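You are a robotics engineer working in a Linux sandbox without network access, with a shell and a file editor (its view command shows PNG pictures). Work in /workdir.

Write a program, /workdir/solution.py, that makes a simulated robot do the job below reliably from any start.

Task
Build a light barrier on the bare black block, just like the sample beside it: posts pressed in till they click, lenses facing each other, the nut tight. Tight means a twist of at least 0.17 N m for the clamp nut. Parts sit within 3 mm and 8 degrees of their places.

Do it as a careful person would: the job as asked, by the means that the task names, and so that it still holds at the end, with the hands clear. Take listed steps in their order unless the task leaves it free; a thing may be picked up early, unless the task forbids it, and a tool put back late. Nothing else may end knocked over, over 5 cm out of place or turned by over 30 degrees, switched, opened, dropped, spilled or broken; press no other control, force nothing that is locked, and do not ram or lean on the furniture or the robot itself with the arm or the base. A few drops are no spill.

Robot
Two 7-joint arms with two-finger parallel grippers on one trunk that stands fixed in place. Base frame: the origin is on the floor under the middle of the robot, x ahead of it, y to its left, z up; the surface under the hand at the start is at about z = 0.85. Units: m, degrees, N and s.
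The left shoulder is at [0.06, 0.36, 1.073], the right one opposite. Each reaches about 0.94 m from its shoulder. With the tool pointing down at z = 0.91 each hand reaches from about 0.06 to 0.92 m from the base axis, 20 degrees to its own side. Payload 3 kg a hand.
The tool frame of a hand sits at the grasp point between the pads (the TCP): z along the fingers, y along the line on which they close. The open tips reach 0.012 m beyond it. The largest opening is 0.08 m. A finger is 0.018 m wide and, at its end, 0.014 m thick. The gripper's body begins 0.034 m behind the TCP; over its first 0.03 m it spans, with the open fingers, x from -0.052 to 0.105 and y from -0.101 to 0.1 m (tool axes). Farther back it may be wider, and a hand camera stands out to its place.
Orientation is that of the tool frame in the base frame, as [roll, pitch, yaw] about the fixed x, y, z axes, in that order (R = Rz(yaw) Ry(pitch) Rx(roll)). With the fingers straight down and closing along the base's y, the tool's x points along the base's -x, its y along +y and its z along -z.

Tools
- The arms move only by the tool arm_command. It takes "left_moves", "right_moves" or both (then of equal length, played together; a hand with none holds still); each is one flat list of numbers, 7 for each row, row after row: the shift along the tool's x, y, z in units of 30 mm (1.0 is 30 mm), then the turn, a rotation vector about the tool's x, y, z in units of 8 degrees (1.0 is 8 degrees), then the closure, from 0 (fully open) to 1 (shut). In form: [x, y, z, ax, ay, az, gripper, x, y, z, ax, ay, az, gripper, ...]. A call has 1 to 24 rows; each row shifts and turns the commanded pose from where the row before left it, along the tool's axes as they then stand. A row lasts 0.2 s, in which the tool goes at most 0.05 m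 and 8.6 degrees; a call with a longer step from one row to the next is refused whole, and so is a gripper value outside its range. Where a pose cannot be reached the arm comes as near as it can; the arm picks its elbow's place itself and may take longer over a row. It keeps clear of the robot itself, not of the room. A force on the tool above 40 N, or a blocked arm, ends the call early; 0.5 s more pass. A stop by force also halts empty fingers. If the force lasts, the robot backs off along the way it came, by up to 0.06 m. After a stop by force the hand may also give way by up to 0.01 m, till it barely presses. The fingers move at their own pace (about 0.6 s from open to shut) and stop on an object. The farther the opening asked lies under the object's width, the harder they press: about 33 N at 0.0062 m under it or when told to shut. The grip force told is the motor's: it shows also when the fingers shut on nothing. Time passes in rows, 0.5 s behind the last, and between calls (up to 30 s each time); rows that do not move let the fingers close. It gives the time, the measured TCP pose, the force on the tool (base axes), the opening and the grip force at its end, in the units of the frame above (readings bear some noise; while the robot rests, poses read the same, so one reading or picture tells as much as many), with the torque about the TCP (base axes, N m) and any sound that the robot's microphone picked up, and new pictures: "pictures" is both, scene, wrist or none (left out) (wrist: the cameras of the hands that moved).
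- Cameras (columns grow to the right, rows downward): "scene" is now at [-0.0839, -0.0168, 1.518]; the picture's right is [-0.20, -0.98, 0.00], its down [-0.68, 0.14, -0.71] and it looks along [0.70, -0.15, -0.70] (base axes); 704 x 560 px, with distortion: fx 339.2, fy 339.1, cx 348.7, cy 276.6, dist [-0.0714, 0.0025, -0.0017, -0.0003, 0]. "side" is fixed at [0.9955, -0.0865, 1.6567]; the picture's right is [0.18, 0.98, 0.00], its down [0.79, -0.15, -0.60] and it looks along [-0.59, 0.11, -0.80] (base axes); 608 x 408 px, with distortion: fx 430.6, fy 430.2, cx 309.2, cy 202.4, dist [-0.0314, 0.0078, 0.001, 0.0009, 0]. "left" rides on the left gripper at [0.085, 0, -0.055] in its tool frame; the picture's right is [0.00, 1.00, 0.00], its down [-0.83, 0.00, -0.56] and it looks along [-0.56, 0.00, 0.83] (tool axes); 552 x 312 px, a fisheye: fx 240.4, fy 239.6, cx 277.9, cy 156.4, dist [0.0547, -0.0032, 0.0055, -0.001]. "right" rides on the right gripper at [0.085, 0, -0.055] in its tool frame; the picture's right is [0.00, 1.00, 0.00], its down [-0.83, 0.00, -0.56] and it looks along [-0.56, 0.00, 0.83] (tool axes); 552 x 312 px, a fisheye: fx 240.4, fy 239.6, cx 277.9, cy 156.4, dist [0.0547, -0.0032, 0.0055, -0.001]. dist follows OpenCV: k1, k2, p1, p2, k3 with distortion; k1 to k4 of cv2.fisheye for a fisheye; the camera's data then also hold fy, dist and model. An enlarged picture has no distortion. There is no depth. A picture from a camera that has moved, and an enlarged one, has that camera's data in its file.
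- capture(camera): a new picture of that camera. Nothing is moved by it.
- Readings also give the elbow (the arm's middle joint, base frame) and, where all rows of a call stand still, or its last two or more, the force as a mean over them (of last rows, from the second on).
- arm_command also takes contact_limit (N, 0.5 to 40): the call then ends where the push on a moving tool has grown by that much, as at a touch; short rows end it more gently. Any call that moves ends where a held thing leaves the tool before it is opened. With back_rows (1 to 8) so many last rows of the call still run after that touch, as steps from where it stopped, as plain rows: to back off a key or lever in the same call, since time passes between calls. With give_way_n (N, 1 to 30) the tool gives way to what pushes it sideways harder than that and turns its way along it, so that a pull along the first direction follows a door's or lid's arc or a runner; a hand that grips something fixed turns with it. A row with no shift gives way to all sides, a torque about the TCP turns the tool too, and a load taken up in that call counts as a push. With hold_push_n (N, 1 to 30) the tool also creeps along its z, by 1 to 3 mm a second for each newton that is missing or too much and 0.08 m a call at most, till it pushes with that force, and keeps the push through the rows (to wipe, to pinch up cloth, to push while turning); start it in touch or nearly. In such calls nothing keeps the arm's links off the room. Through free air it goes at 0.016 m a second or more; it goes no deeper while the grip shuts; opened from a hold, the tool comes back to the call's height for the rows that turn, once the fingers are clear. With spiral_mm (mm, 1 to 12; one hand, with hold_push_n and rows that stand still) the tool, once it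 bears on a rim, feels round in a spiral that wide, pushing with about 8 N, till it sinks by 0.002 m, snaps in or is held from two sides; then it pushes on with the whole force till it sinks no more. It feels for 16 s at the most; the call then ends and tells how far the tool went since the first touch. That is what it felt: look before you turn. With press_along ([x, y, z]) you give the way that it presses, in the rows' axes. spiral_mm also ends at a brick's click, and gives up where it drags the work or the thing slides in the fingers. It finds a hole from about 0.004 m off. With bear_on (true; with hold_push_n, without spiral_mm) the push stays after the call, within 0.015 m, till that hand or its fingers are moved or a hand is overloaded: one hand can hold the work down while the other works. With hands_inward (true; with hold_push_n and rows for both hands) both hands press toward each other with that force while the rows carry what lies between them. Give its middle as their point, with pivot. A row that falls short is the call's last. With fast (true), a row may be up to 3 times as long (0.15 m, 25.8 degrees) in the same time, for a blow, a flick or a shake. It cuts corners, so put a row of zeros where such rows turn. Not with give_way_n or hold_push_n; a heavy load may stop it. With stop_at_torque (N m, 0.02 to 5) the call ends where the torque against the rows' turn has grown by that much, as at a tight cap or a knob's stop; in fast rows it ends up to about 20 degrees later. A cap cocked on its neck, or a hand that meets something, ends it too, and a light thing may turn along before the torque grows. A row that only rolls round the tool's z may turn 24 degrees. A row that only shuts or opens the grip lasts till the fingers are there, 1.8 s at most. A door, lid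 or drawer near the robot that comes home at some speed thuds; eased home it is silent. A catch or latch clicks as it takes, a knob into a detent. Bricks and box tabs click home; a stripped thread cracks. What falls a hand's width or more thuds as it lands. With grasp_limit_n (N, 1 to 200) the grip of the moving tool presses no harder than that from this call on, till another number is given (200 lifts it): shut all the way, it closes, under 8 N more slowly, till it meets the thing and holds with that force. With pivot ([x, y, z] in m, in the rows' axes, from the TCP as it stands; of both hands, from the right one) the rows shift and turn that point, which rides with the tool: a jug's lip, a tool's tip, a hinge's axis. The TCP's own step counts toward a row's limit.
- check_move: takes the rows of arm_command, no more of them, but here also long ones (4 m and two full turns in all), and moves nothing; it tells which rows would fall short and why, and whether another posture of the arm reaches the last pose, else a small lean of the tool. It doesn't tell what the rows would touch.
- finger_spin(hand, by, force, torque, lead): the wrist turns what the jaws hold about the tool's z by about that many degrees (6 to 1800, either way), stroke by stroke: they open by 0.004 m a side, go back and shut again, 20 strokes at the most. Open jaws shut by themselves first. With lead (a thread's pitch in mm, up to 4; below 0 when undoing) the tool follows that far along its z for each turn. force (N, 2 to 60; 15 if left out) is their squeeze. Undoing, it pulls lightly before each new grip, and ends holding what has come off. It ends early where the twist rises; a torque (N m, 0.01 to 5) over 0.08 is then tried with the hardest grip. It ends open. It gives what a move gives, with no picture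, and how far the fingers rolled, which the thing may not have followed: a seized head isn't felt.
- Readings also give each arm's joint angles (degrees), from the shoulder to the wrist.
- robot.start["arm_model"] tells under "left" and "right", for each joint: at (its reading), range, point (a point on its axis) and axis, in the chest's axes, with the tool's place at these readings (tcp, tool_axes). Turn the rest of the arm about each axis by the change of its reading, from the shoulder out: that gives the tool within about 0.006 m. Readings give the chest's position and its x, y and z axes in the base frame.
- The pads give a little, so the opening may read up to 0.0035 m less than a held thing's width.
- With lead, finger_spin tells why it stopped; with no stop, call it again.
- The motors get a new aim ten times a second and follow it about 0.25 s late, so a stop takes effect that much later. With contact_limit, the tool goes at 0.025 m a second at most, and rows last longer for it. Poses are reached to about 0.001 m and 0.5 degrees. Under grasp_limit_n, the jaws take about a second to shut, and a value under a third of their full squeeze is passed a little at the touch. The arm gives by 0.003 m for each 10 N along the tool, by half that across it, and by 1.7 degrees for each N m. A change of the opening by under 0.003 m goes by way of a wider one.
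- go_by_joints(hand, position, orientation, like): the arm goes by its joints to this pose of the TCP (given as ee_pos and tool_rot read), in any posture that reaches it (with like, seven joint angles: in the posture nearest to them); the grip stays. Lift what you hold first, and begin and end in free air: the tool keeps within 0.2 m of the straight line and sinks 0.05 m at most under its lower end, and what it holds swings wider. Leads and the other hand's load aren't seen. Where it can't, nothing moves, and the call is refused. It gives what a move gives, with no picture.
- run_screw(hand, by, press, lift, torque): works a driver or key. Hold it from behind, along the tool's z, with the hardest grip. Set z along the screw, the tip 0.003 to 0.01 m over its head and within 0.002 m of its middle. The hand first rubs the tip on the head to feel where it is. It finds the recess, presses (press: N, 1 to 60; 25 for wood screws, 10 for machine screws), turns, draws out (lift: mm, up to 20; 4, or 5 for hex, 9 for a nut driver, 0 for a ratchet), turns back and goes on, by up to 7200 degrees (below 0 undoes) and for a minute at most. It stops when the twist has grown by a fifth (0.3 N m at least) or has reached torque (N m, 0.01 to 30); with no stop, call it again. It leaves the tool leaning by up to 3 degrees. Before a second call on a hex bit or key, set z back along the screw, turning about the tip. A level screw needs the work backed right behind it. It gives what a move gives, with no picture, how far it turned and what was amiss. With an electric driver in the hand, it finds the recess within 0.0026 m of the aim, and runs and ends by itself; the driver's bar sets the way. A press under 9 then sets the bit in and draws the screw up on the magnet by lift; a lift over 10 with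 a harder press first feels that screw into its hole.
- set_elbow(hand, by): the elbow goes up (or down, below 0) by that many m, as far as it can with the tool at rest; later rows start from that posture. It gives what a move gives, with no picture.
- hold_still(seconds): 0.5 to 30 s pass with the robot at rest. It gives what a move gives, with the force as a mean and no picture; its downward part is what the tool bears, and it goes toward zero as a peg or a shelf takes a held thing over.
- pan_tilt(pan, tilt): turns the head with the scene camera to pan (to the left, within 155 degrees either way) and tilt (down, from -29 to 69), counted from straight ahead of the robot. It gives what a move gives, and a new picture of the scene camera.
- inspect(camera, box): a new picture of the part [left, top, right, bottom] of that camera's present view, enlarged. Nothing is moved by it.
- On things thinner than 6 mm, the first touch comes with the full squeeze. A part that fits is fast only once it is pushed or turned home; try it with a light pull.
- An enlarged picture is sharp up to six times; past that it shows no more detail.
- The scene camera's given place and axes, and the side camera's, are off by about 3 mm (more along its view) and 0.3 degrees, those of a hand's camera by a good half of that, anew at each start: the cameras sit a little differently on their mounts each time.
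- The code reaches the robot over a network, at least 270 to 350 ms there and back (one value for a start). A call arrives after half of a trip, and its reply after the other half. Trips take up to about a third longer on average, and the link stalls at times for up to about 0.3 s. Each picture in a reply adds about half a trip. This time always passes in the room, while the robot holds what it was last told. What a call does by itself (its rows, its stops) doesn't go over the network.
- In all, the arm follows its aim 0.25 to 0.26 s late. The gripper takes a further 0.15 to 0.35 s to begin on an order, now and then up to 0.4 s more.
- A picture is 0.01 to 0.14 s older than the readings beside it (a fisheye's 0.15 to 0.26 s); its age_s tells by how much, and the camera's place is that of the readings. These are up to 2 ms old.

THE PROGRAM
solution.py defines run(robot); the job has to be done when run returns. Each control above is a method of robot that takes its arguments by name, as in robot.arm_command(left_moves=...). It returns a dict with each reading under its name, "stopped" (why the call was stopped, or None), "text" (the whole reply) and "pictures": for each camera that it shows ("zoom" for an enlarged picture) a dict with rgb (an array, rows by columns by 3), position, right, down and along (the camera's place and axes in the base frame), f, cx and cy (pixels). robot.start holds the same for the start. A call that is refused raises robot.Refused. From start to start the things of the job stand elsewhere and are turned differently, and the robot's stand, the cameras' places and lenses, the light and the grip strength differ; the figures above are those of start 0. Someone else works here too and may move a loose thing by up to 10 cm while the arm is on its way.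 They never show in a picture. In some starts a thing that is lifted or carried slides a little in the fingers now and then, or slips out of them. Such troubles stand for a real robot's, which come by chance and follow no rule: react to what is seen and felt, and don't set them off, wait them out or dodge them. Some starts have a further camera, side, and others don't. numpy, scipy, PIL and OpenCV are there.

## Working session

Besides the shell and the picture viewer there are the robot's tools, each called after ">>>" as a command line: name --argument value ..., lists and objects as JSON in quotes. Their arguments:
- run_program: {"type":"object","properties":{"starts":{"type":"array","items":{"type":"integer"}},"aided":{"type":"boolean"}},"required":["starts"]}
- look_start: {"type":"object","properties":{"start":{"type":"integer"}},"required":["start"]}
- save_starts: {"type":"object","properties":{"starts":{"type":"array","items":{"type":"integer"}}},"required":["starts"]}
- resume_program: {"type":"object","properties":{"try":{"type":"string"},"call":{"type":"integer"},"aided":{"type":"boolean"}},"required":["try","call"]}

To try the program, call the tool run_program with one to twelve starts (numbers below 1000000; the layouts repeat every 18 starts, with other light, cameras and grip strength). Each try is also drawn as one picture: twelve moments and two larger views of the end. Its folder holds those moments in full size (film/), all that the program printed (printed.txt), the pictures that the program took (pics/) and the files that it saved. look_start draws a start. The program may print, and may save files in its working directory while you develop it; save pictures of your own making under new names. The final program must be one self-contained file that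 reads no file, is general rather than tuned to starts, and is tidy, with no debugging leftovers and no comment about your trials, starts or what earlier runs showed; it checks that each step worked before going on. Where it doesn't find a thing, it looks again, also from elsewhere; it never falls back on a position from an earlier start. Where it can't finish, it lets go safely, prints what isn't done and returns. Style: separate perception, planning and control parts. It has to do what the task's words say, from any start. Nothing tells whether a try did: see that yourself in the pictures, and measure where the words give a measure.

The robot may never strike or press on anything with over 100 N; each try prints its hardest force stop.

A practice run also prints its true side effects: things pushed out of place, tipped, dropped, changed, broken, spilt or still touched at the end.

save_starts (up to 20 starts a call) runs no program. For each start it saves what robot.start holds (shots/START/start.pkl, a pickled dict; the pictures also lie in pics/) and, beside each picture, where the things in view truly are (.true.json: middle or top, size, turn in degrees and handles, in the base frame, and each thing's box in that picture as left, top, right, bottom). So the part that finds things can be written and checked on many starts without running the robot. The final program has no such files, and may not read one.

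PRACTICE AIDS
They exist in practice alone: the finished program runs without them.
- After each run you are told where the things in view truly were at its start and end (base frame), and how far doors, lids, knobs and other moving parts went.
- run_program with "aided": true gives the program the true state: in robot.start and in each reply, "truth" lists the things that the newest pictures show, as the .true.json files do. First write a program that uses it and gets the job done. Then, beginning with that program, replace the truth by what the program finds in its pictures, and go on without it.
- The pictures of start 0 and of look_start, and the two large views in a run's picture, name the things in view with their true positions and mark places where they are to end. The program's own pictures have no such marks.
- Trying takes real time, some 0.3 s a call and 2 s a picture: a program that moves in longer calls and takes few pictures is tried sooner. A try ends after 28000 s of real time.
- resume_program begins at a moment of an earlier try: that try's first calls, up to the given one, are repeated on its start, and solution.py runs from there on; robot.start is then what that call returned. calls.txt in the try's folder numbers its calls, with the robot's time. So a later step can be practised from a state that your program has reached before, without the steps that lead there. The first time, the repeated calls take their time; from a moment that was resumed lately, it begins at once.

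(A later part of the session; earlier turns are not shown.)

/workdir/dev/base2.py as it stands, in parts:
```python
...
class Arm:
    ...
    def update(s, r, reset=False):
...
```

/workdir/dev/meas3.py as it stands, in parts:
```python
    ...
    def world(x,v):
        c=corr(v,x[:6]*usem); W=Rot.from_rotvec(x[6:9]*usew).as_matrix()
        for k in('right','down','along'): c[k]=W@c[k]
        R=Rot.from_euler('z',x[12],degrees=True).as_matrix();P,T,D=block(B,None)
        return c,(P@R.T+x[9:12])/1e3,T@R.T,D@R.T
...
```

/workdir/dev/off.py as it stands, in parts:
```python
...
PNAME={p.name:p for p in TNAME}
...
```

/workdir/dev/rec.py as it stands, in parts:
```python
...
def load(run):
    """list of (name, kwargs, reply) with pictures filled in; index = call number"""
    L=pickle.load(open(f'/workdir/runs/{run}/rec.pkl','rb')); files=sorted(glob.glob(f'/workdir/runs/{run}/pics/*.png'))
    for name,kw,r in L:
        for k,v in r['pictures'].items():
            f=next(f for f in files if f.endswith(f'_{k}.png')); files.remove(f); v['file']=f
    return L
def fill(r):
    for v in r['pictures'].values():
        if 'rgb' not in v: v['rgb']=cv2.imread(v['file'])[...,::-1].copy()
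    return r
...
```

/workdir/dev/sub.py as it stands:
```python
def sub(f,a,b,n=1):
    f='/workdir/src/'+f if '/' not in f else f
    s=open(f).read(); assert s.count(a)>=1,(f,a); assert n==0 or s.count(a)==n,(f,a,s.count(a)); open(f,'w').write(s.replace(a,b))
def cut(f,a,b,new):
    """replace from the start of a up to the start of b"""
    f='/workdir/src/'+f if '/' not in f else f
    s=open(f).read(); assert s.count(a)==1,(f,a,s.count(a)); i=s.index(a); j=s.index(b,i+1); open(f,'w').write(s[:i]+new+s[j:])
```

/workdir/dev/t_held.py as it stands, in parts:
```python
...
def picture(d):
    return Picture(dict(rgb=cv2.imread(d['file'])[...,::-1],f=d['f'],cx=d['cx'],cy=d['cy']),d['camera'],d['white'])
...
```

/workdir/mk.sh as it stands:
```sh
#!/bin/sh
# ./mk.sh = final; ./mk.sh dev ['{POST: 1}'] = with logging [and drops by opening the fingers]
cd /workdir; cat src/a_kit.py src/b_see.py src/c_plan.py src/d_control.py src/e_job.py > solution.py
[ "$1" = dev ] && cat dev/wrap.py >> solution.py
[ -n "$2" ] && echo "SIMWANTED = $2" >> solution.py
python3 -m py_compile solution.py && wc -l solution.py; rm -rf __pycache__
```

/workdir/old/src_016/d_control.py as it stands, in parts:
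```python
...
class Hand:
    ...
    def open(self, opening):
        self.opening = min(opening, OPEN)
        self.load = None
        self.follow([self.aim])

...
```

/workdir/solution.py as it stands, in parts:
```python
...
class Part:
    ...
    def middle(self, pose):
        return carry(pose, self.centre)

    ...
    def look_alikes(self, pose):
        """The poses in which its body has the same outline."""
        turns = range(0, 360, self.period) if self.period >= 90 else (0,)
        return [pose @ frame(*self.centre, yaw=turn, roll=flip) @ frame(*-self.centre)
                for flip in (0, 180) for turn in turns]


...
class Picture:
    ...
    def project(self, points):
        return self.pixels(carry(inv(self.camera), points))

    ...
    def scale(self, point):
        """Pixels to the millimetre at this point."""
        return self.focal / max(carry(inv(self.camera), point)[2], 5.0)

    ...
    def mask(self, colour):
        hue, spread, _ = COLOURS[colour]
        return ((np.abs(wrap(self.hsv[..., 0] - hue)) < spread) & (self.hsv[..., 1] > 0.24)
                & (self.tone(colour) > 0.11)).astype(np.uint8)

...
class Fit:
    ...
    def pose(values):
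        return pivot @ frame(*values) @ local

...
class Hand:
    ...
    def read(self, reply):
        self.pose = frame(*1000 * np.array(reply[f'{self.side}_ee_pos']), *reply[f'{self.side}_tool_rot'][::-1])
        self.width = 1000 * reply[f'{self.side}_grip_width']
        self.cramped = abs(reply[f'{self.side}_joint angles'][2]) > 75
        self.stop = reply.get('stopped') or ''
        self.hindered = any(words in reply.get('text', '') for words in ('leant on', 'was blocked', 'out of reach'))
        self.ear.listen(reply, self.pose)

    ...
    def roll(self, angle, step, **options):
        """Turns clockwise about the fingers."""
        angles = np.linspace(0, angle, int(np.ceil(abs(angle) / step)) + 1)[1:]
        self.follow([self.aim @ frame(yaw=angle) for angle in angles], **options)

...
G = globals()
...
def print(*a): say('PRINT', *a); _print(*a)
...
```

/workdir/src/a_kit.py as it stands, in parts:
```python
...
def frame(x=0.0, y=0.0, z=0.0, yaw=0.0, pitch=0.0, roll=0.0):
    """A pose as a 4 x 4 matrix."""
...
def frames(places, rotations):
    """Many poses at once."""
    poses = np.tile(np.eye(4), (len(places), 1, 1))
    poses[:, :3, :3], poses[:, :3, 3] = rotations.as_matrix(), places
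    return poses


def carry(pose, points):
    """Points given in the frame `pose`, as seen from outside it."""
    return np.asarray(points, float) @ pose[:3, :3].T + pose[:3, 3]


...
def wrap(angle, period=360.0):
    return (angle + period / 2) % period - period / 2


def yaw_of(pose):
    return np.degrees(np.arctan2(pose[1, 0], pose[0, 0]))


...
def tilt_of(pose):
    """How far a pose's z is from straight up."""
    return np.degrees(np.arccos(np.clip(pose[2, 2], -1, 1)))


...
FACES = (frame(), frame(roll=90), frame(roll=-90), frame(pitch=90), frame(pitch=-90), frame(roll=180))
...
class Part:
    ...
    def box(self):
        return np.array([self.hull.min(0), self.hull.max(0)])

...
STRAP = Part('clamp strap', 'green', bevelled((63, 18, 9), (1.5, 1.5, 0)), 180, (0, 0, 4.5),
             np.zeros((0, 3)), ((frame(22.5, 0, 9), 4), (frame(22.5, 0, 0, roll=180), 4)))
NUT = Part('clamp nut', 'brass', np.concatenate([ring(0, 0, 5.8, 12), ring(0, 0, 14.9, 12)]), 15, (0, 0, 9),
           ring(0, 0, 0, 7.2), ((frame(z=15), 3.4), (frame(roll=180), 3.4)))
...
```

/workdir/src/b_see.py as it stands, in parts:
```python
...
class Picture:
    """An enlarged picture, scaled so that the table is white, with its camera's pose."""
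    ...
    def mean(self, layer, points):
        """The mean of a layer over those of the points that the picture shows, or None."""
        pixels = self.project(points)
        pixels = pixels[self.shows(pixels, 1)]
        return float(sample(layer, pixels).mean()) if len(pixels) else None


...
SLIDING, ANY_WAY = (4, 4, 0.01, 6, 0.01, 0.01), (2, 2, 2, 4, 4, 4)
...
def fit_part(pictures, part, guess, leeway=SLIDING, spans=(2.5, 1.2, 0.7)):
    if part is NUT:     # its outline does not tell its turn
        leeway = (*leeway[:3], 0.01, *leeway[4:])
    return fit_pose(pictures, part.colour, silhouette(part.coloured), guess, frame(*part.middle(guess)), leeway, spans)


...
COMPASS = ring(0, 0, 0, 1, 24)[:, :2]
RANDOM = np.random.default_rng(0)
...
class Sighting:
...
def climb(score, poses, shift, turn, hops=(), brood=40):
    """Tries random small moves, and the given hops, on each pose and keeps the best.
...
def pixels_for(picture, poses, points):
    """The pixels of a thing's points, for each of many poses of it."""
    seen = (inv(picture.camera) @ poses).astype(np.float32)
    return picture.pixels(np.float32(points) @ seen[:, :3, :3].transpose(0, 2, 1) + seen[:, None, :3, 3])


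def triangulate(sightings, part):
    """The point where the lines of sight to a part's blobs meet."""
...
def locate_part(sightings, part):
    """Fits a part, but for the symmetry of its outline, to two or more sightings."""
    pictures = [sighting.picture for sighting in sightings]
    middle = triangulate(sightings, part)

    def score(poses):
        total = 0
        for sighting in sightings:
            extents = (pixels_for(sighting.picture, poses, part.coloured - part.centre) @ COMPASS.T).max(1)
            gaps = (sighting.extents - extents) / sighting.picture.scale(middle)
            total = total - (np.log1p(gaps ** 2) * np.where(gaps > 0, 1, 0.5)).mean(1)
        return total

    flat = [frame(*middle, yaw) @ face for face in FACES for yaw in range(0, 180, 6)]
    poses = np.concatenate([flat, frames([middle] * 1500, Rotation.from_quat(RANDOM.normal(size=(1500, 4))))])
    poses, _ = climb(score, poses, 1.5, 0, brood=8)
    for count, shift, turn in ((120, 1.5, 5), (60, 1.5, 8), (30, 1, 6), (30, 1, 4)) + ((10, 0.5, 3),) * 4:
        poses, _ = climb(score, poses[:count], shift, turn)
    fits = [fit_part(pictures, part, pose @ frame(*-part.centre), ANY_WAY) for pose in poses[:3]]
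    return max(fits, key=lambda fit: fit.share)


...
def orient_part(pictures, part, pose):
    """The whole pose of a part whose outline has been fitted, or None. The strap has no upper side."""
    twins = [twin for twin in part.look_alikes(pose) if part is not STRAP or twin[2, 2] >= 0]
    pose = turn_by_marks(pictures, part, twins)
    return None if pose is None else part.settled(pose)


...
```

View /workdir/pics/a.png

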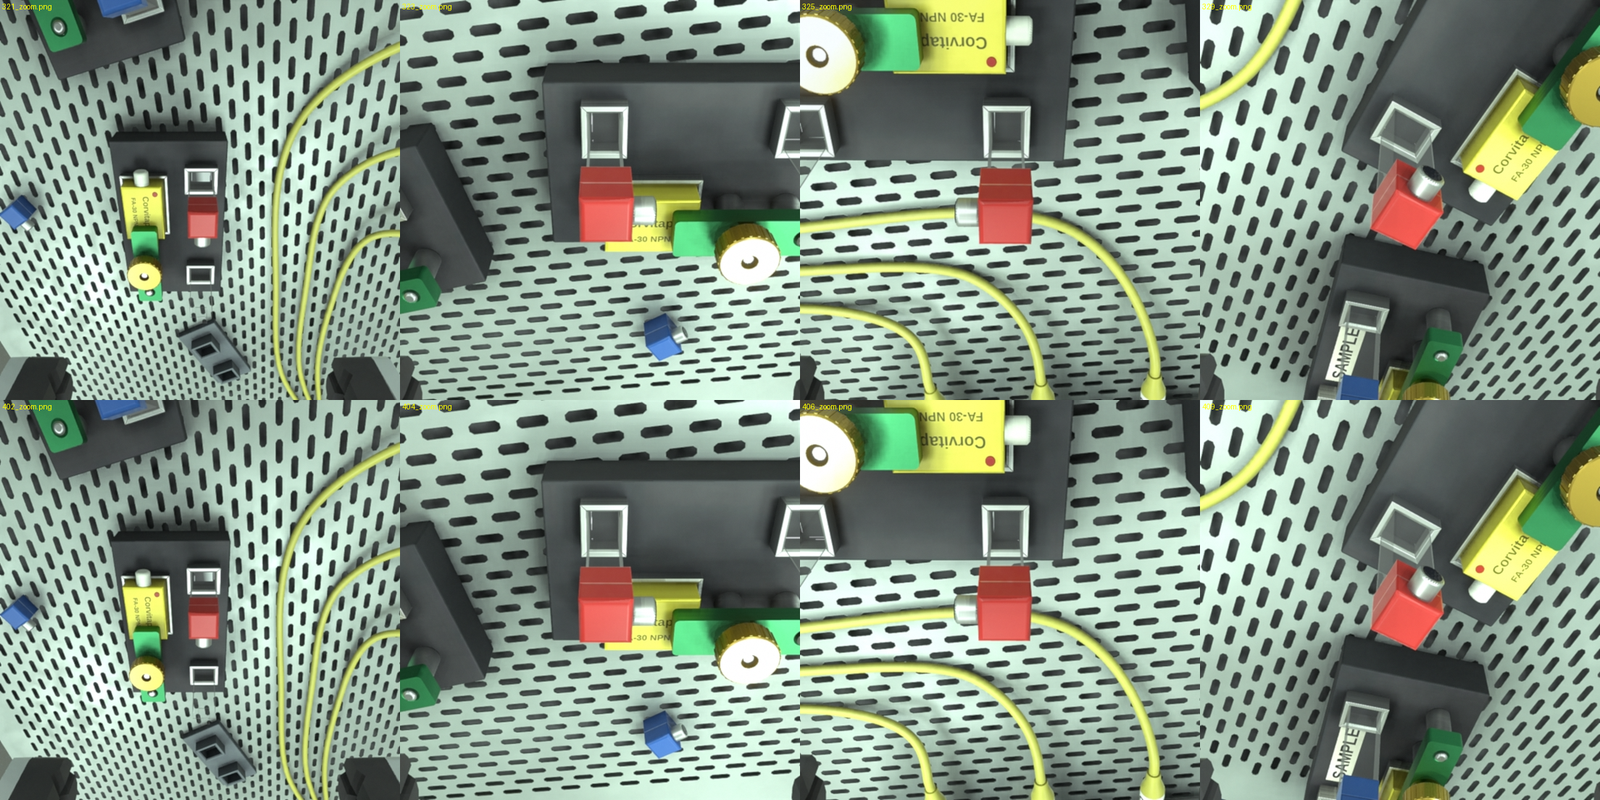

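```bash
cd /workdir/dev && cat > /tmp/rp.py <<'EOF'
import sys,pickle,copy,numpy as np,cv2,types
from rec import load,fill
run='035_start185'; upto=291
L=load(run); m=types.ModuleType('sol'); sys.modules['sol']=m; G=m.__dict__
exec(open(f'/workdir/runs/{run}/solution.py').read(),G); G['REPLAY']=True
class End(BaseException): pass
class Fake:
    class Refused(Exception): pass
    def __init__(s): s.start=fill(L[0][2]); s.i=0
    def __getattr__(s,name):
        def g(**kw):
            s.i+=1
            if s.i>=len(L) or s.i>upto: raise End
            if L[s.i][0]!=name: print('diverged at',s.i); raise End
            return fill(copy.deepcopy(L[s.i][2]))
        return g
F=Fake(); D=[]
_lp=G['locate_part']
def lp(s,part):
    r=_lp(s,part)
    if F.i>280:
        print(F.i,r.share,G['tilt_of'](r.pose))
        D.append((s,part,r))
    return r
G['locate_part']=lp
try: G['run'](F)
except End: pass
ims=[]
for s in D[0][0]+D[-1][0][1:]:
    p=s.picture; mk=p.mask('red'); c=(2*G['COMPASS'].T@s.extents/len(G['COMPASS'])).astype(int)
    print(c, (s.extents+np.roll(s.extents,len(s.extents)//2)).round()[:len(s.extents)//2]/p.scale(G['SENDER'].middle(s.pose)), s.pose[:3,3])
    im=cv2.cvtColor(np.uint8(mk*255),cv2.COLOR_GRAY2BGR); im[...,0]=np.maximum(im[...,0],np.uint8(p.hidden>0)*200)
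    for (_,part,r),col in ((D[0],(0,255,0)),(D[-1],(0,0,255))):
        h=cv2.convexHull(np.int32(p.project(G['carry'](r.pose,part.corners))))
        cv2.polylines(im,[h],True,col,1)
    ims.append(cv2.resize(im[c[1]-90:c[1]+90,c[0]-90:c[0]+90],None,fx=2,fy=2))
cv2.imwrite('/workdir/pics/a.png',np.hstack(ims))
for s,part,r in D:
    pics=[x.picture for x in s]
    print('true-ish fit', G['fit_part'](pics,part,D[0][2].pose,G['ANY_WAY']).share)
    print([round(G['support_evidence'](part,P)+sum(G['mark_evidence'](p,part,P@mk,rad) for p in pics for mk,rad in part.marks),2) for P in part.look_alikes(D[0][2].pose)])
EOF
PYTHONPATH=. timeout 550 python3 /tmp/rp.py 2>&1 | tail -20
```

```text
Traceback (most recent call last):
  File "/tmp/rp.py", line 1, in <module>
    import sys,pickle,copy,numpy as np,cv2,types
ModuleNotFoundError: No module named 'cv2'
```

View /workdir/pics/a.png

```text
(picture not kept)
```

```bash
cd /workdir/dev && PYTHONPATH=.:$PYTHONPATH timeout 550 python3 /tmp/rp.py 2>&1 | tail -20
```

```text
285 0.968421052631579 1.3336579122824221
287 0.5657894736842105 85.2203386692865
290 0.7225806451612903 75.73070921955207
[278 300] [18.6 22.3 25.9 27.9 28.3 26.7 23.9 26.7 28.3 27.5 25.9 21.8] [527.3 195.9 930. ]
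[283 281] [18.  21.5 25.6 27.8 28.3 26.9 24.2 27.4 28.8 28.3 26.  22.1] [527.6 196.1 930. ]
[283 283] [18.2 21.6 25.5 27.8 28.4 27.1 24.3 27.3 28.7 28.2 25.9 21.8] [527.9 195.7 929.7]
[283 283] [23.8 23.3 22.6 24.9 28.1 29.5 29.  26.7 24.2 24.7 25.6 24.9] [527.4 195.9 929.7]
true-ish fit 0.968421052631579
[0.0, -1.0, 0.0, 0.0, -1.0, -2.0, -1.0, -1.0]
true-ish fit 0.8774193548387097
[0.0, -1.0, -1.0, 0.0, -2.0, -3.0, -3.0, -2.0]
true-ish fit 0.868421052631579
[-0.58, 0.0, -1.0, 1.0, -2.51, -2.0, -3.0, -1.0]
```

View /workdir/pics/a.png

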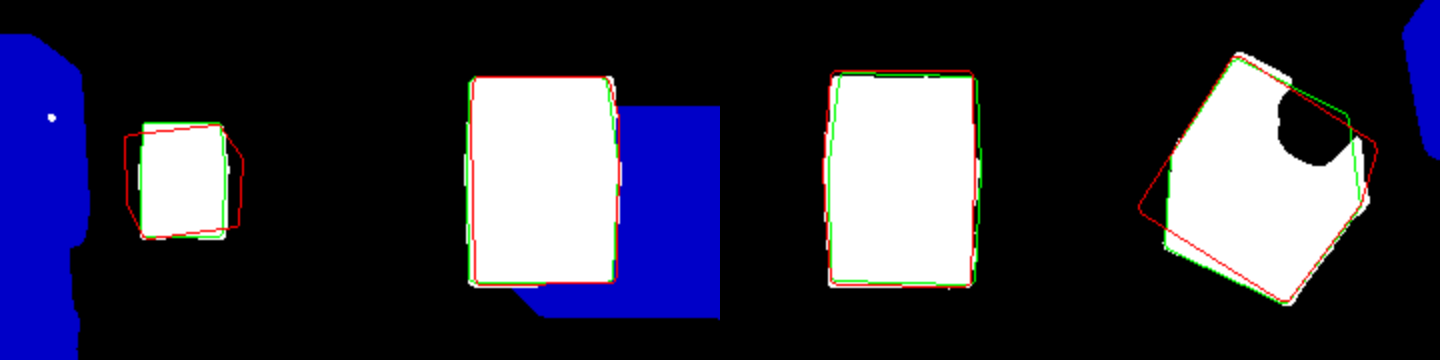

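```bash
cd /workdir/dev && cat >> /tmp/rp.py <<'EOF'
import dataclasses
pickle.dump([([dict(rgb=x.picture.__dict__, extents=x.extents, pose=x.pose) for x in s], r.pose) for s,part,r in D],open('dump/loc185.pkl','wb'))
globals().update({k:v for k,v in G.items() if k not in ('D','L','F','run')})
for sightings,part,r in D:
    middle = triangulate(sightings, part)
    def score(poses):
        total = []
        for sighting in sightings:
            extents = (pixels_for(sighting.picture, poses, part.coloured - part.centre) @ COMPASS.T).max(1)
            gaps = (sighting.extents - extents) / sighting.picture.scale(middle)
            total.append(-(np.log1p(gaps ** 2) * np.where(gaps > 0, 1, 0.5)).mean(1))
        return np.array(total)
    P=np.array([D[0][2].pose@frame(*part.centre), r.pose@frame(*part.centre)])
    __builtins__.print(middle, P[:,:3,3], score(P).round(2).tolist())
EOF
PYTHONPATH=.:$PYTHONPATH timeout 550 python3 /tmp/rp.py 2>&1 | tail -8; sed -n 14,140p ../src/b_see.py
```

```text
[0.0, -1.0, -1.0, 0.0, -2.0, -3.0, -3.0, -2.0]
true-ish fit 0.868421052631579
[-0.58, 0.0, -1.0, 1.0, -2.51, -2.0, -3.0, -1.0]
Traceback (most recent call last):
  File "/tmp/rp.py", line 55, in <module>
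    __builtins__.print(middle, P[:,:3,3], score(P).round(2).tolist())
    ^^^^^^^^^^^^^^^^^^
AttributeError: 'dict' object has no attribute 'print'
    'brass': (44, 17, (1, 0, -1)),
}


def table_colour(rgb):
    """The colour of the table, which is the bright, dull stuff beside the dark perforations."""
    light = rgb.mean(2, dtype=np.float32)
    beside_holes = cv2.erode(light, disc(11)) < 0.72 * light
    pixels = np.float32(rgb[beside_holes & (rgb.min(2) > 0.55 * rgb.max(2))])
    unclipped = pixels[pixels.max(1) < 252]
    if len(unclipped) < 100:
        return np.full(3, 200.0)
    cast = np.median(unclipped / unclipped.mean(1, keepdims=True), 0)
    return cast * np.percentile((pixels / cast).max(1), 70)


class Picture:
    """An enlarged picture, scaled so that the table is white, with its camera's pose."""

    def __init__(self, data, camera, white):
        self.rgb = data['rgb'].astype(np.float32) / np.float32(white)
        self.camera = camera
        self.focal = data['f']
        self.middle = np.array([data['cx'], data['cy']])
        self.shape = self.rgb.shape[:2]
        self.hsv = cv2.cvtColor(cv2.GaussianBlur(self.rgb, (0, 0), 0.7), cv2.COLOR_RGB2HSV)
        self.hidden = np.zeros(self.shape, np.uint8)    # where things stand in the way of a fit
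        self._tones = {}

    @property
    def eye(self):
        return self.camera[:3, 3]

    def pixels(self, points):
        """The pixels of points that are given in the camera's frame."""
        return self.middle + self.focal * points[..., :2] / np.maximum(points[..., 2:], 5.0)

    def project(self, points):
        return self.pixels(carry(inv(self.camera), points))

    def on_level(self, pixel, height):
        """The point at this height that the pixel shows."""
        ray = self.camera[:3, :3] @ np.append((np.asarray(pixel) - self.middle) / self.focal, 1)
        return self.eye + ray * (height - self.eye[2]) / min(ray[2], -1e-3)

    def scale(self, point):
        """Pixels to the millimetre at this point."""
        return self.focal / max(carry(inv(self.camera), point)[2], 5.0)

    def shows(self, pixels, border=3):
        return np.all((pixels > border) & (pixels < np.array(self.shape[::-1]) - 1 - border), -1)

    def tone(self, colour):
        """How strong a colour is, pixel by pixel. 'slate' is the faint blue of the holder."""
        if colour == 'slate':
            return np.clip(5 * cv2.GaussianBlur(self.tone('blue'), (0, 0), 1.0), -0.1, 0.5)
        if colour not in self._tones:
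            mix = (1 / 3, 1 / 3, 1 / 3) if colour == 'light' else COLOURS[colour][2]
            self._tones[colour] = cv2.GaussianBlur(self.rgb @ np.float32(mix), (0, 0), 0.8)
        return self._tones[colour]

    def mask(self, colour):
        hue, spread, _ = COLOURS[colour]
        return ((np.abs(wrap(self.hsv[..., 0] - hue)) < spread) & (self.hsv[..., 1] > 0.24)
                & (self.tone(colour) > 0.11)).astype(np.uint8)

    def cover(self, bodies, margin=0):
        """A mask of what convex bodies, given by their corners, cover in the picture."""
        covered = np.zeros(self.shape, np.uint8)
        for corners in bodies:
            hull = cv2.convexHull(np.clip(self.project(corners), -9999, 9999).astype(np.int32))
            cv2.fillConvexPoly(covered, hull, 1)
            if margin:
                cv2.polylines(covered, [hull], True, 1, int(2 * margin) + 1)
        return covered

    def mean(self, layer, points):
        """The mean of a layer over those of the points that the picture shows, or None."""
        pixels = self.project(points)
        pixels = pixels[self.shows(pixels, 1)]
        return float(sample(layer, pixels).mean()) if len(pixels) else None


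class Camera:
    """Takes enlarged pictures, and keeps what has been learnt of the camera's errors."""

    def __init__(self, robot, name):
        self.robot, self.name = robot, name
        self.full_view = robot.start['pictures'][name]
        self.whites = []
        self.shift = np.zeros(3)        # from its given place to its true one
        self.correction = np.eye(4)     # of its given pose, in its own frame

    @staticmethod
    def given_pose(data):
        pose = frame(*1000 * np.array(data['position']))
        pose[:3, :3] = Rotation.from_matrix(np.transpose([data['right'], data['down'], data['along']])).as_matrix()
        return pose

    def enlarge(self, low, high, shows_table):
        limits = self.full_view['rgb'].shape[1::-1]
        box = [int(edge) for corner in (low, high) for edge in np.clip(corner, 0, limits)]
        data = self.robot.inspect(camera=self.name, box=box)['pictures']['zoom']
        if shows_table or not self.whites:
            self.whites.append(table_colour(data['rgb']))
        pose = frame(*self.shift) @ self.given_pose(data) @ self.correction
        return Picture(data, pose, np.median(self.whites, 0))

    def overview(self, area):
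        """A picture of an area of the table from a camera that stands still."""
        view = self.full_view
        corners = carry(inv(self.given_pose(view)), grid(*area, (TABLE, TABLE + 60)))
        pixels = view['f'] * corners[:, :2] / corners[:, 2:] + [view['cx'], view['cy']]
        return self.enlarge(pixels.min(0), pixels.max(0), True)

    def close_up(self, point, radius):
        """A picture round a point, given in its own frame, from a hand's fisheye camera."""
        view = self.full_view
        size = np.array(view['rgb'].shape[1::-1])
        aside = max(norm(point[:2]), 1e-6)
        angle = np.arctan2(aside, point[2])
        middle = view['f'] * angle * (1 + 0.05 * angle ** 2) * point[:2] / aside + [view['cx'], view['cy']]
        half = np.clip(view['f'] * np.arctan(radius / norm(point)), 46, size[1] / 2)
        middle = np.clip(middle, half, size - half)
        return self.enlarge(middle - half, middle + half, radius >= 60)
```

```bash
cd /workdir/dev && head -20 off.py; cat > t_loc.py <<'EOF'
from off import *
import pickle
def sightings_of(s):
    out=[]
    for x in s:
        p=Picture.__new__(Picture); p.__dict__.update(x['rgb']); out.append(Sighting(p,x['extents'],x['pose']))
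    return out
if __name__=='__main__':
    D=pickle.load(open('dump/loc185.pkl','rb')); part=SENDER
    for s,pose in D:
        sightings=sightings_of(s); middle=triangulate(sightings,part)
        def score(poses):
            total = []
            for sighting in sightings:
                extents = (pixels_for(sighting.picture, poses, part.coloured - part.centre) @ COMPASS.T).max(1)
                gaps = (sighting.extents - extents) / sighting.picture.scale(middle)
                total.append(-(np.log1p(gaps ** 2) * np.where(gaps > 0, 1, 0.5)).mean(1))
            return np.array(total)
        P=np.array([D[0][1]@frame(*part.centre), pose@frame(*part.centre)])
        print(middle, P[:,:3,3], score(P).round(2).T.tolist())
        for k in range(4):
            f=locate_part(sightings,part); print('  ',round(f.share,2),round(tilt_of(f.pose)))
EOF
timeout 300 python3 t_loc.py
```

```text
import sys,time,glob,re,pickle; sys.path.insert(0,'/workdir/dev')
from rec import load,fill
exec(''.join(open(f'/workdir/src/{n}.py').read() for n in __import__('os').environ.get('SRC','a_kit b_see c_plan d_control e_job').split()))
np.set_printoptions(precision=2,suppress=True,linewidth=200)
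TNAME = {AMPLIFIER: 'fibre amplifier', STRAP: 'clamp strap', NUT: 'clamp nut', SENDER: 'sender head', RECEIVER: 'receiver head', POST: 'acrylic post'}
def tool_at(L,i,side):
    while f'{side}_ee_pos' not in L[i][2]: i-=1
    r=L[i][2]; return frame(*1000*np.array(r[f'{side}_ee_pos']),*r[f'{side}_tool_rot'][::-1]), 1000*r[f'{side}_grip_width']
def shift_of(L,side):
    return (tool_at(L,0,side)[0]@CAMERA_MOUNT-Camera.given_pose(L[0][2]['pictures'][side]))[:3,3]
def pic(L,i,corr=np.eye(4),white=None):
    side=L[i][1]['camera']; d=fill(L[i][2])['pictures']['zoom']
    sh=shift_of(L,side) if side in SHOULDERS else np.zeros(3)
    return Picture(d,frame(*sh)@Camera.given_pose(d)@corr,table_colour(d['rgb']) if white is None else white)
def truth(L,i,name):
    return [t for t in L[i][2].get('truth') or [] if t['name']==name and 'centre' in t]
def tpose(t): return frame(t['centre'][0]*1e3,t['centre'][1]*1e3,850,t['yaw'])
if 'SHOULDERS' not in globals(): SHOULDERS={'left':0,'right':0}; CAMERA_MOUNT=frame(85, 0, -55, yaw=90, roll=-34.235)
PNAME={p.name:p for p in TNAME}
def dumps(pattern,kind):
[527.41 195.91 939.74] [[527.29 196.   939.73]
 [527.29 196.   939.73]] [[-0.22, -0.15], [-0.22, -0.15]]
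   0.97 179
   0.97 179
   0.97 179
   0.97 1
[527.56 195.82 939.78] [[527.29 196.   939.73]
 [527.04 195.24 940.62]] [[-0.22, -0.15, -0.22], [-0.36, -0.21, -0.09]]
   0.59 96
   0.57 85
   0.57 86
   0.57 86
[527.6  195.84 939.9 ] [[527.29 196.   939.73]
 [527.74 195.79 940.05]] [[-0.15, -0.22, -0.24], [-0.18, -0.09, -0.39]]
   0.72 104
   0.72 76
   0.72 104
   0.72 76
```

```bash
cd /workdir/dev && cat dump_held.py | head -40; ls ../runs | awk -F_ '{print $1}' | uniq -c | tail -18 | tr '\n' ' '; ls dump | head -50 | tr '\n' ' '; df -h /workdir | tail -1
```

```text
"""replays a run and dumps the inputs of fit_held with the truth"""
import sys,pickle,os,copy,numpy as np,types
from rec import load,fill
for run in sys.argv[1:]:
    L=load(run); m=types.ModuleType('sol'); sys.modules['sol']=m; G=m.__dict__
    exec(open(f'/workdir/runs/{run}/solution.py').read(),G); G['REPLAY']=True
    class End(BaseException): pass
    class Fake:
        class Refused(Exception): pass
        def __init__(s): s.start=fill(L[0][2]); s.i=0
        def __getattr__(s,name):
            def g(**kw):
                s.i+=1
                if s.i>=len(L): raise End
                if L[s.i][0]!=name: print('diverged at',s.i); raise End
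                return fill(copy.deepcopy(L[s.i][2]))
            return g
    F=Fake(); D=[]; fh=G['fit_held']
    def f(picture,part,tool,guess):
        r=fh(picture,part,tool,guess)
        ts=[t for t in L[F.i][2].get('truth') or [] if t['name']==G['TNAME'][part] and 'centre' in t]
        raw=fill(copy.deepcopy(L[F.i][2]))['pictures']['zoom']
        white=raw['rgb'].reshape(-1,3).astype(float).sum(0)/picture.rgb.reshape(-1,3).astype(float).sum(0)
        D.append(dict(run=run,call=F.i,part=part.name,tool=tool,guess=guess,camera=picture.camera,white=white,file=raw['file'],f=raw['f'],cx=raw['cx'],cy=raw['cy'],truth=ts,pose=r.pose,share=r.share)); return r
    G['fit_held']=f; G['_print']=lambda *a:None
    try: G['run'](F)
    except End: pass
    pickle.dump(D,open(f'dump/held_{run}.pkl','wb')); print(run,len(D),'to',F.i,'of',len(L),flush=True)
      1 014       2 015       8 016       6 017       1 018       2 019       8 020       1 021       8 022       1 023       8 024      12 025      12 030      10 031       8 032       4 033       6 034       8 035 022_start0.pkl 022_start1.pkl 022_start11.pkl 022_start12.pkl 022_start13.pkl 022_start5.pkl 022_start7.pkl 022_start8.pkl 030_start114.pkl 030_start132.pkl held_024_start12.pkl held_024_start5.pkl held_024_start8.pkl held_030_start121.pkl held_030_start135.pkl held_030_start177.pkl held_030_start25.pkl held_032_start0.pkl held_032_start16.pkl held_032_start28.pkl held_032_start6.pkl held_034_start11.pkl held_034_start15.pkl held_034_start3.pkl loc185.pkl /dev/vda        252G  7.1G   75G   9% /
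```

```bash
cd /workdir/dev && cat > dump_loc.py <<'EOF'
"""replays a run and dumps the inputs of locate_part with the truth"""
import sys,pickle,os,copy,numpy as np,types
from rec import load,fill
for run in sys.argv[1:]:
    L=load(run); m=types.ModuleType('sol'); sys.modules['sol']=m; G=m.__dict__
    exec(open(f'/workdir/runs/{run}/solution.py').read(),G); G['REPLAY']=True
    class End(BaseException): pass
    class Fake:
        class Refused(Exception): pass
        def __init__(s): s.start=fill(L[0][2]); s.i=0
        def __getattr__(s,name):
            def g(**kw):
                s.i+=1
                if s.i>=len(L): raise End
                if L[s.i][0]!=name: print('diverged at',s.i); raise End
                return fill(copy.deepcopy(L[s.i][2]))
            return g
    F=Fake(); D=[]; lp=G['locate_part']; S=[None]
    pi=G['Picture'].__init__
    def pinit(s,data,camera,white):
        pi(s,data,camera,white); s.src=dict(file=data.get('file'),f=data['f'],cx=data['cx'],cy=data['cy'],white=np.array(white))
    G['Picture'].__init__=pinit
    si=G['Scout'].__init__
    def init(s,*a): si(s,*a); S[0]=s
    G['Scout'].__init__=init
    def f(sightings,part):
        r=lp(sightings,part)
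        ts=[t for t in L[F.i][2].get('truth') or [] if t['name']==G['TNAME'][part] and 'centre' in t]
        D.append(dict(run=run,call=F.i,part=part.name,truth=ts,pose=r.pose,share=r.share,believed=S[0].world.loose.get(part),block=S[0].world.block,
            sightings=[dict(x.picture.src,camera=x.picture.camera,hidden=np.packbits(x.picture.hidden>0),extents=x.extents,pose=x.pose) for x in sightings])); return r
    G['locate_part']=f; G['_print']=lambda *a:None
    try: G['run'](F)
    except End: pass
    pickle.dump(D,open(f'dump/loc_{run}.pkl','wb')); print(run,len(D),'to',F.i,'of',len(L),flush=True)
EOF
ls -d ../runs/035* ../runs/034* ../runs/024* ../runs/030* ../runs/022* ../runs/031* | xargs -n1 basename > /tmp/runs.txt; (cat /tmp/runs.txt | OMP_NUM_THREADS=1 OPENBLAS_NUM_THREADS=1 xargs -P2 -n1 timeout 400 python3 dump_loc.py > /tmp/dump_loc.log 2>&1 &) ; sleep 560; cat /tmp/dump_loc.log | tail -40
```

```text
022_start1 13 to 429 of 430
022_start0 14 to 636 of 637
022_start11 3 to 327 of 328
022_start12 6 to 837 of 838
022_start13 4 to 356 of 357
```

```bash
cd /workdir/dev && pkill xargs; pkill -f dump_loc.py; (for p in 035 034 024 030; do ls -d ../runs/$p* | xargs -n1 basename; done) > /tmp/runs.txt; cat > t_loc2.py <<'EOF'
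from off import *
import pickle,os
def sighting_of(x):
    p=Picture(dict(x,rgb=cv2.imread(x['file'])[...,::-1]),x['camera'],x['white'])
    p.hidden=np.unpackbits(x['hidden'])[:p.shape[0]*p.shape[1]].reshape(p.shape)
    return Sighting(p,x['extents'],x['pose'])
def cases(pat='*'):
    for f in sorted(glob.glob(f'dump/loc_{pat}.pkl')):
        for d in pickle.load(open(f,'rb')):
            if d['truth']: yield d
def err(part,pose,d):
    t=d['truth'][0]; tt=t.get('tilt',0)
    best=(99,99,99)
    for P in part.look_alikes(pose):
        e=(norm(carry(P,part.box.mean(0))-np.array(t['centre'])*1e3), abs(tilt_of(P)-tt), abs(wrap(yaw_of(P)-t['yaw'],180)) if part is not NUT and tt<20 else 0)
        if e[0]*3+e[1]+e[2]<best[0]*3+best[1]+best[2]: best=e
    return best
def bad(e): return e[0]>3 or e[1]>8 or e[2]>6
if __name__=='__main__':
    n=0
    for d in cases():
        part=PNAME[d['part']]; e=err(part,d['pose'],d); n+=1
        if bad(e): print(d['run'],d['call'],part.colour,len(d['sightings']),f"{d['share']:.2f}",np.array(e),d['truth'][0].get('tilt',0))
    print(n)
EOF
cat /tmp/runs.txt | OMP_NUM_THREADS=1 OPENBLAS_NUM_THREADS=1 xargs -P2 -n1 timeout 500 python3 dump_loc.py > /tmp/dump_loc.log 2>&1; python3 t_loc2.py
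```

```text
Still running in the background as job /tmp/bash_jobs.1000/234884a9cfb8 (pid 13203).
```

```bash
cat /tmp/bash_jobs.1000/234884a9cfb8/stdout /tmp/bash_jobs.1000/234884a9cfb8/stderr | tail -60; grep -c . /tmp/dump_loc.log; grep -c diverged /tmp/dump_loc.log
```

```text
022_start0 561 red 2 0.57 [ 1.6  86.61  1.53] 0
022_start1 56 green 2 0.87 [2.16 9.14 1.08] 0
022_start1 350 red 2 0.71 [ 1.83 87.7   1.14] 0
024_start12 90 brass 2 0.56 [ 2.97 61.5   0.  ] 0
024_start12 291 red 3 0.57 [ 0.88 80.4   1.82] 0
024_start14 366 red 3 0.52 [ 1.07 84.44  1.1 ] 0
024_start5 379 red 3 0.75 [ 1.   76.65  0.3 ] 0
030_start114 280 red 3 0.56 [ 1.78 83.67  0.29] 0
030_start142 136 brass 2 0.76 [ 3.6  61.41  0.  ] 0
035_start185 287 red 3 0.57 [ 1.04 85.22  1.37] 0
035_start185 290 red 3 0.72 [ 0.09 75.73  0.77] 0
035_start185 363 red 3 0.59 [ 1.34 86.86  1.54] 0
035_start185 366 red 3 0.64 [ 0.9  80.42  0.95] 0
035_start185 445 red 3 0.50 [ 1.15 85.85  0.05] 0
035_start185 448 red 3 0.68 [ 0.5  77.57  0.05] 0
035_start186 334 red 2 0.53 [ 2.48 87.22  1.02] 0
035_start186 336 red 3 0.59 [ 1.66 85.5   0.43] 0
403
34
0
```

```bash
cd /workdir/dev && cat > t_loc3.py <<'EOF'
from t_loc2 import *
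def locate2(sightings, part, bias):
    pictures = [sighting.picture for sighting in sightings]
    middle = triangulate(sightings, part)
    def score(poses):
        total = 0
        for sighting in sightings:
            extents = (pixels_for(sighting.picture, poses, part.coloured - part.centre) @ COMPASS.T).max(1)
            gaps = (sighting.extents - extents) / sighting.picture.scale(middle) - bias
            total = total - (np.log1p(gaps ** 2) * np.where(gaps > 0, 1, 0.5)).mean(1)
        return total
    flat = [frame(*middle, yaw) @ face for face in FACES for yaw in range(0, 180, 6)]
    poses = np.concatenate([flat, frames([middle] * 1500, Rotation.from_quat(RANDOM.normal(size=(1500, 4))))])
    poses, _ = climb(score, poses, 1.5, 0, brood=8)
    for count, shift, turn in ((120, 1.5, 5), (60, 1.5, 8), (30, 1, 6), (30, 1, 4)) + ((10, 0.5, 3),) * 4:
        poses, _ = climb(score, poses[:count], shift, turn)
    cands=list(poses[:3])
    for face in (0,1,3):
        cands.append(climb(score, np.array([frame(*middle, yaw) @ FACES[face] for yaw in range(0, 180, 3)]), 1.5, 0)[0][0])
    fits = [fit_part(pictures, part, pose @ frame(*-part.centre), ANY_WAY) for pose in cands]
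    return fits
k=int(sys.argv[1]); out=[]
for i,d in enumerate(cases()):
    if i%2!=k: continue
    part=PNAME[d['part']]; S=[sighting_of(x) for x in d['sightings']]
    r=dict(run=d['run'],call=d['call'],colour=part.colour,n=len(S),tilt=d['truth'][0].get('tilt',0))
    for bias in (0,0.3):
        r[bias]=[(f.share,err(part,f.pose,d)) for f in locate2(S,part,bias)]
    out.append(r)
pickle.dump(out,open(f'dump/t_loc3_{k}.pkl','wb'))
EOF
export OMP_NUM_THREADS=1 OPENBLAS_NUM_THREADS=1; timeout 560 python3 t_loc3.py 0 & timeout 560 python3 t_loc3.py 1; wait; cat > t_loc4.py <<'EOF'
from t_loc2 import *
R=sum((pickle.load(open(f'dump/t_loc3_{k}.pkl','rb')) for k in (0,1)),[])
for bias in (0,0.3):
  for n in (3,6):
    ch=[max(r[bias][:n]) for r in R]
    B=[(r,c) for r,c in zip(R,ch) if bad(c[1])]
    print(bias,n,len(R),'bad',len(B),'share',np.mean([c[0] for c in ch]).round(3),'tilt err',np.mean([c[1][1] for c in ch if not bad(c[1])]).round(2))
    if n==6 or bias:
        for r,c in B: print('   ',r['run'],r['call'],r['colour'],r['n'],r['tilt'],round(c[0],2),np.array(c[1]))
EOF
python3 t_loc4.py
```

```text
0 3 403 bad 17 share 0.861 tilt err 0.97
0 6 403 bad 1 share 0.876 tilt err 0.88
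    022_start1 56 green 2 0 0.86 [2.17 8.76 1.1 ]
0.3 3 403 bad 9 share 0.871 tilt err 0.93
    024_start12 90 brass 2 0 0.57 [ 2.98 62.35  0.  ]
    024_start14 103 brass 2 180 0.57 [ 1.11 22.16  0.  ]
    030_start103 81 green 2 0 0.86 [1.28 9.17 0.36]
    030_start121 140 brass 3 0 0.78 [ 2.54 39.44  0.  ]
    030_start142 138 brass 3 0 0.81 [ 2.6  36.23  0.  ]
    035_start186 179 brass 2 0 0.86 [ 1.84 40.28  0.  ]
    022_start1 56 green 2 0 0.87 [2.13 9.11 1.04]
    030_start121 138 brass 2 0 0.83 [ 0.97 13.99  0.  ]
    030_start142 136 brass 2 0 0.72 [ 4.06 71.44  0.  ]
0.3 6 403 bad 4 share 0.876 tilt err 0.86
    030_start103 81 green 2 0 0.86 [1.28 9.17 0.36]
    035_start186 179 brass 2 0 0.86 [ 1.84 40.28  0.  ]
    022_start1 56 green 2 0 0.87 [2.13 9.11 1.04]
    022_start13 61 green 2 0 0.58 [ 2.93 76.8   0.57]
```

```bash
cd /workdir/dev && cat > /tmp/ed2.py <<'EOF'
from sub import *
sub('b_see.py', """    flat = [frame(*middle, yaw) @ face for face in FACES for yaw in range(0, 180, 6)]
    poses = np.concatenate([flat, frames([middle] * 1500, Rotation.from_quat(RANDOM.normal(size=(1500, 4))))])
    poses, _ = climb(score, poses, 1.5, 0, brood=8)
""", """    flats = np.array([[frame(*middle, yaw) @ face for yaw in range(0, 180, 3)] for face in FACES])
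    tilted = frames([middle] * 1500, Rotation.from_quat(RANDOM.normal(size=(1500, 4))))
    poses, _ = climb(score, np.concatenate([*flats[:, ::2], tilted]), 1.5, 0, brood=8)
""")
sub('b_see.py', """    fits = [fit_part(pictures, part, pose @ frame(*-part.centre), ANY_WAY) for pose in poses[:3]]
""", """    leads = [*poses[:3], *(climb(score, flat, 1.5, 0)[0][0] for flat in flats)]
    fits = [fit_part(pictures, part, lead @ frame(*-part.centre), ANY_WAY) for lead in leads]
""")
EOF
PYTHONPATH=.:$PYTHONPATH python3 /tmp/ed2.py; cat > t_loc5.py <<'EOF'
from t_loc2 import *
k=int(sys.argv[1]); n=0; T=0; no=0; wrong=0
for i,d in enumerate(cases()):
    if i%2!=k: continue
    part=PNAME[d['part']]; S=[sighting_of(x) for x in d['sightings']]
    t=time.time(); f=locate_part(S,part); T+=time.time()-t; n+=1; e=err(part,f.pose,d); tr=d['truth'][0]
    if bad(e): print(d['run'],d['call'],part.colour,len(S),f"{f.share:.2f}",np.array(e),tr.get('tilt',0))
    P=orient_part([s.picture for s in S],part,f.pose)
    if P is None: no+=1
    elif (abs(tilt_of(P)-tr.get('tilt',0))>15 and part is not STRAP) or (part is not NUT and tr.get('tilt',0)<20 and abs(wrap(yaw_of(P)-tr['yaw']))>15):
        print('ORIENT',d['run'],d['call'],part.colour,len(S),f"{f.share:.2f}",round(tilt_of(P)),tr.get('tilt',0),round(yaw_of(P)),tr['yaw'])
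print(n,'none',no,T/n)
EOF
export OMP_NUM_THREADS=1 OPENBLAS_NUM_THREADS=1; timeout 560 python3 t_loc5.py 0 & timeout 560 python3 t_loc5.py 1; wait
```

```text
022_start1 56 green 2 0.88 [2.16 9.27 1.1 ] 0
022_start13 61 green 2 0.59 [ 3.1  76.73  0.78] 0
201 none 46 0.9881382332512395
202 none 50 0.9927709704578513
```

```bash
cd /workdir && ./mk.sh && awk 'length>120' solution.py; python3 -m pyflakes solution.py 2>&1 | head; grep -n "#" solution.py | grep -v "====" | sed 's/.*#/#/' | tr '\n' ' ' | cut -c1-9000; grep -n "truth\|open(\|print(" solution.py
```

```text
2464 solution.py
python3.13: No module named pyflakes
# Geometry and the drawing of the kit # The six ways to lay a box down. The first is upright, the last upside down. # of its body # its outline repeats after this turn # the point that the pads should have between them # the corners of a lens, a gland, a hub or a tenon # (pose, radius) of round spots that stand out from a face; z points out of it # it is round, so let its y be level # how far from the block a loose part may lie # Where the parts belong, in the block's frame. A lens points along its head's x. # The parts and their seats in the order of building. The sample tells which way round the amplifier and the heads go. # How far each part sinks from where it begins to engage. The nut then still has its thread before it. # the tool's height above the nut's seat at which the fingertips pass over the pin # the tool's height above a post's seat at which the palm stays clear of the heads # Perception # For each colour: its hue, the spread of that hue, and the mix of red, green and blue # that sets it off against the table, the block and the other parts. # where things stand in the way of a fit # from its given place to its true one # of its given pose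, in its own frame # ---- Fitting outlines to edges --------------------------------------------------------- # outline points that lie on an edge # their share of those in view # How far a fit may shift a thing along x, y and z, and turn it about z, y and x. # its outline does not tell its turn # a long part swings more readily # ---- Searching the table for the block, the sample and the holder ----------------------- # its sockets look the same from both sides # ---- Finding the coloured parts, however they lie ------------------------------------------ # how far the part's blob reaches each way of the compass # where the part would stand if it stood upright # the cables are yellow too, but thin # ---- Finding a clear post by its faint edges ------------------------------------------------ # the least score that is worth a closer look # the least score, from near by, of a post that is really there # twice on the table; lying higher up; standing; leaning # Planning # how far the last joint may turn from the middle of its range # how far the joint before it may bend back # how far the wrist may be from the shoulder # how far the fingers may point away from straight down # its outer corner when the fingers are shut # how much wider than a part the fingers open # ---- The arms and the hands ---------------------------------------------------------------- # ---- The things on the table --------------------------------------------------------------- # the sample's parts and their seats # those of them that are on the block # part: its pose; a post only if out of the holder # points on other things # poses of the tool at which a step failed # ---- Routes and views ---------------------------------------------------------------------- # ---- Grasps and transfers ------------------------------------------------------------------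 # how far the fingertips reach below a part's core # its seat is so low that the hand may have to tip sideways to clear the sample # the tool's pose in the part's frame # the pads lie flat on the part's body, so that it can be placed exactly # they meet its edges, which only serves to fetch it out of a corner # how high its side reaches above the core # the target is the part's seat # the fingers stay shut and draw the part along under their tips # Control # how far a push of one newton leaves the commanded pose below the tool # one has taken # where the tool was when one let go, unless it has taken again # the commanded pose, from which the rows count # the commanded opening # the part in the fingers and its pose in the tool's frame # a part that has slipped out and the pose from which it fell # a press can leave the commanded pose a little turned # then the work begins from where the hand is # The job # N m: well above what is asked, and less if the pads slip # ---- The whole table ---- # ---- The block, the sample and the holder ---- # too flat a view to go by # ---- The loose parts ---- # a post that comes out has to be mounted again # ---- Taking a part to its seat ---- # only a look from several sides tells how it sits # till the part is in the fingers # a first stop may only be a push that ends # a post that has slid in the fingers may be home # to feel round with a head that is already on could lever its post out of the catch # to lift a head that is partly on could pull at its post # ---- Working on mounted parts ---- # whatever it is, the hands have to let go 
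2197:                print(f'Trying again: {trouble}.')
2462:        print(f'Giving up: {trouble}.')
2464:    print(f'Not done: {"; ".join(undone)}.' if undone else 'The light barrier is built.')
```

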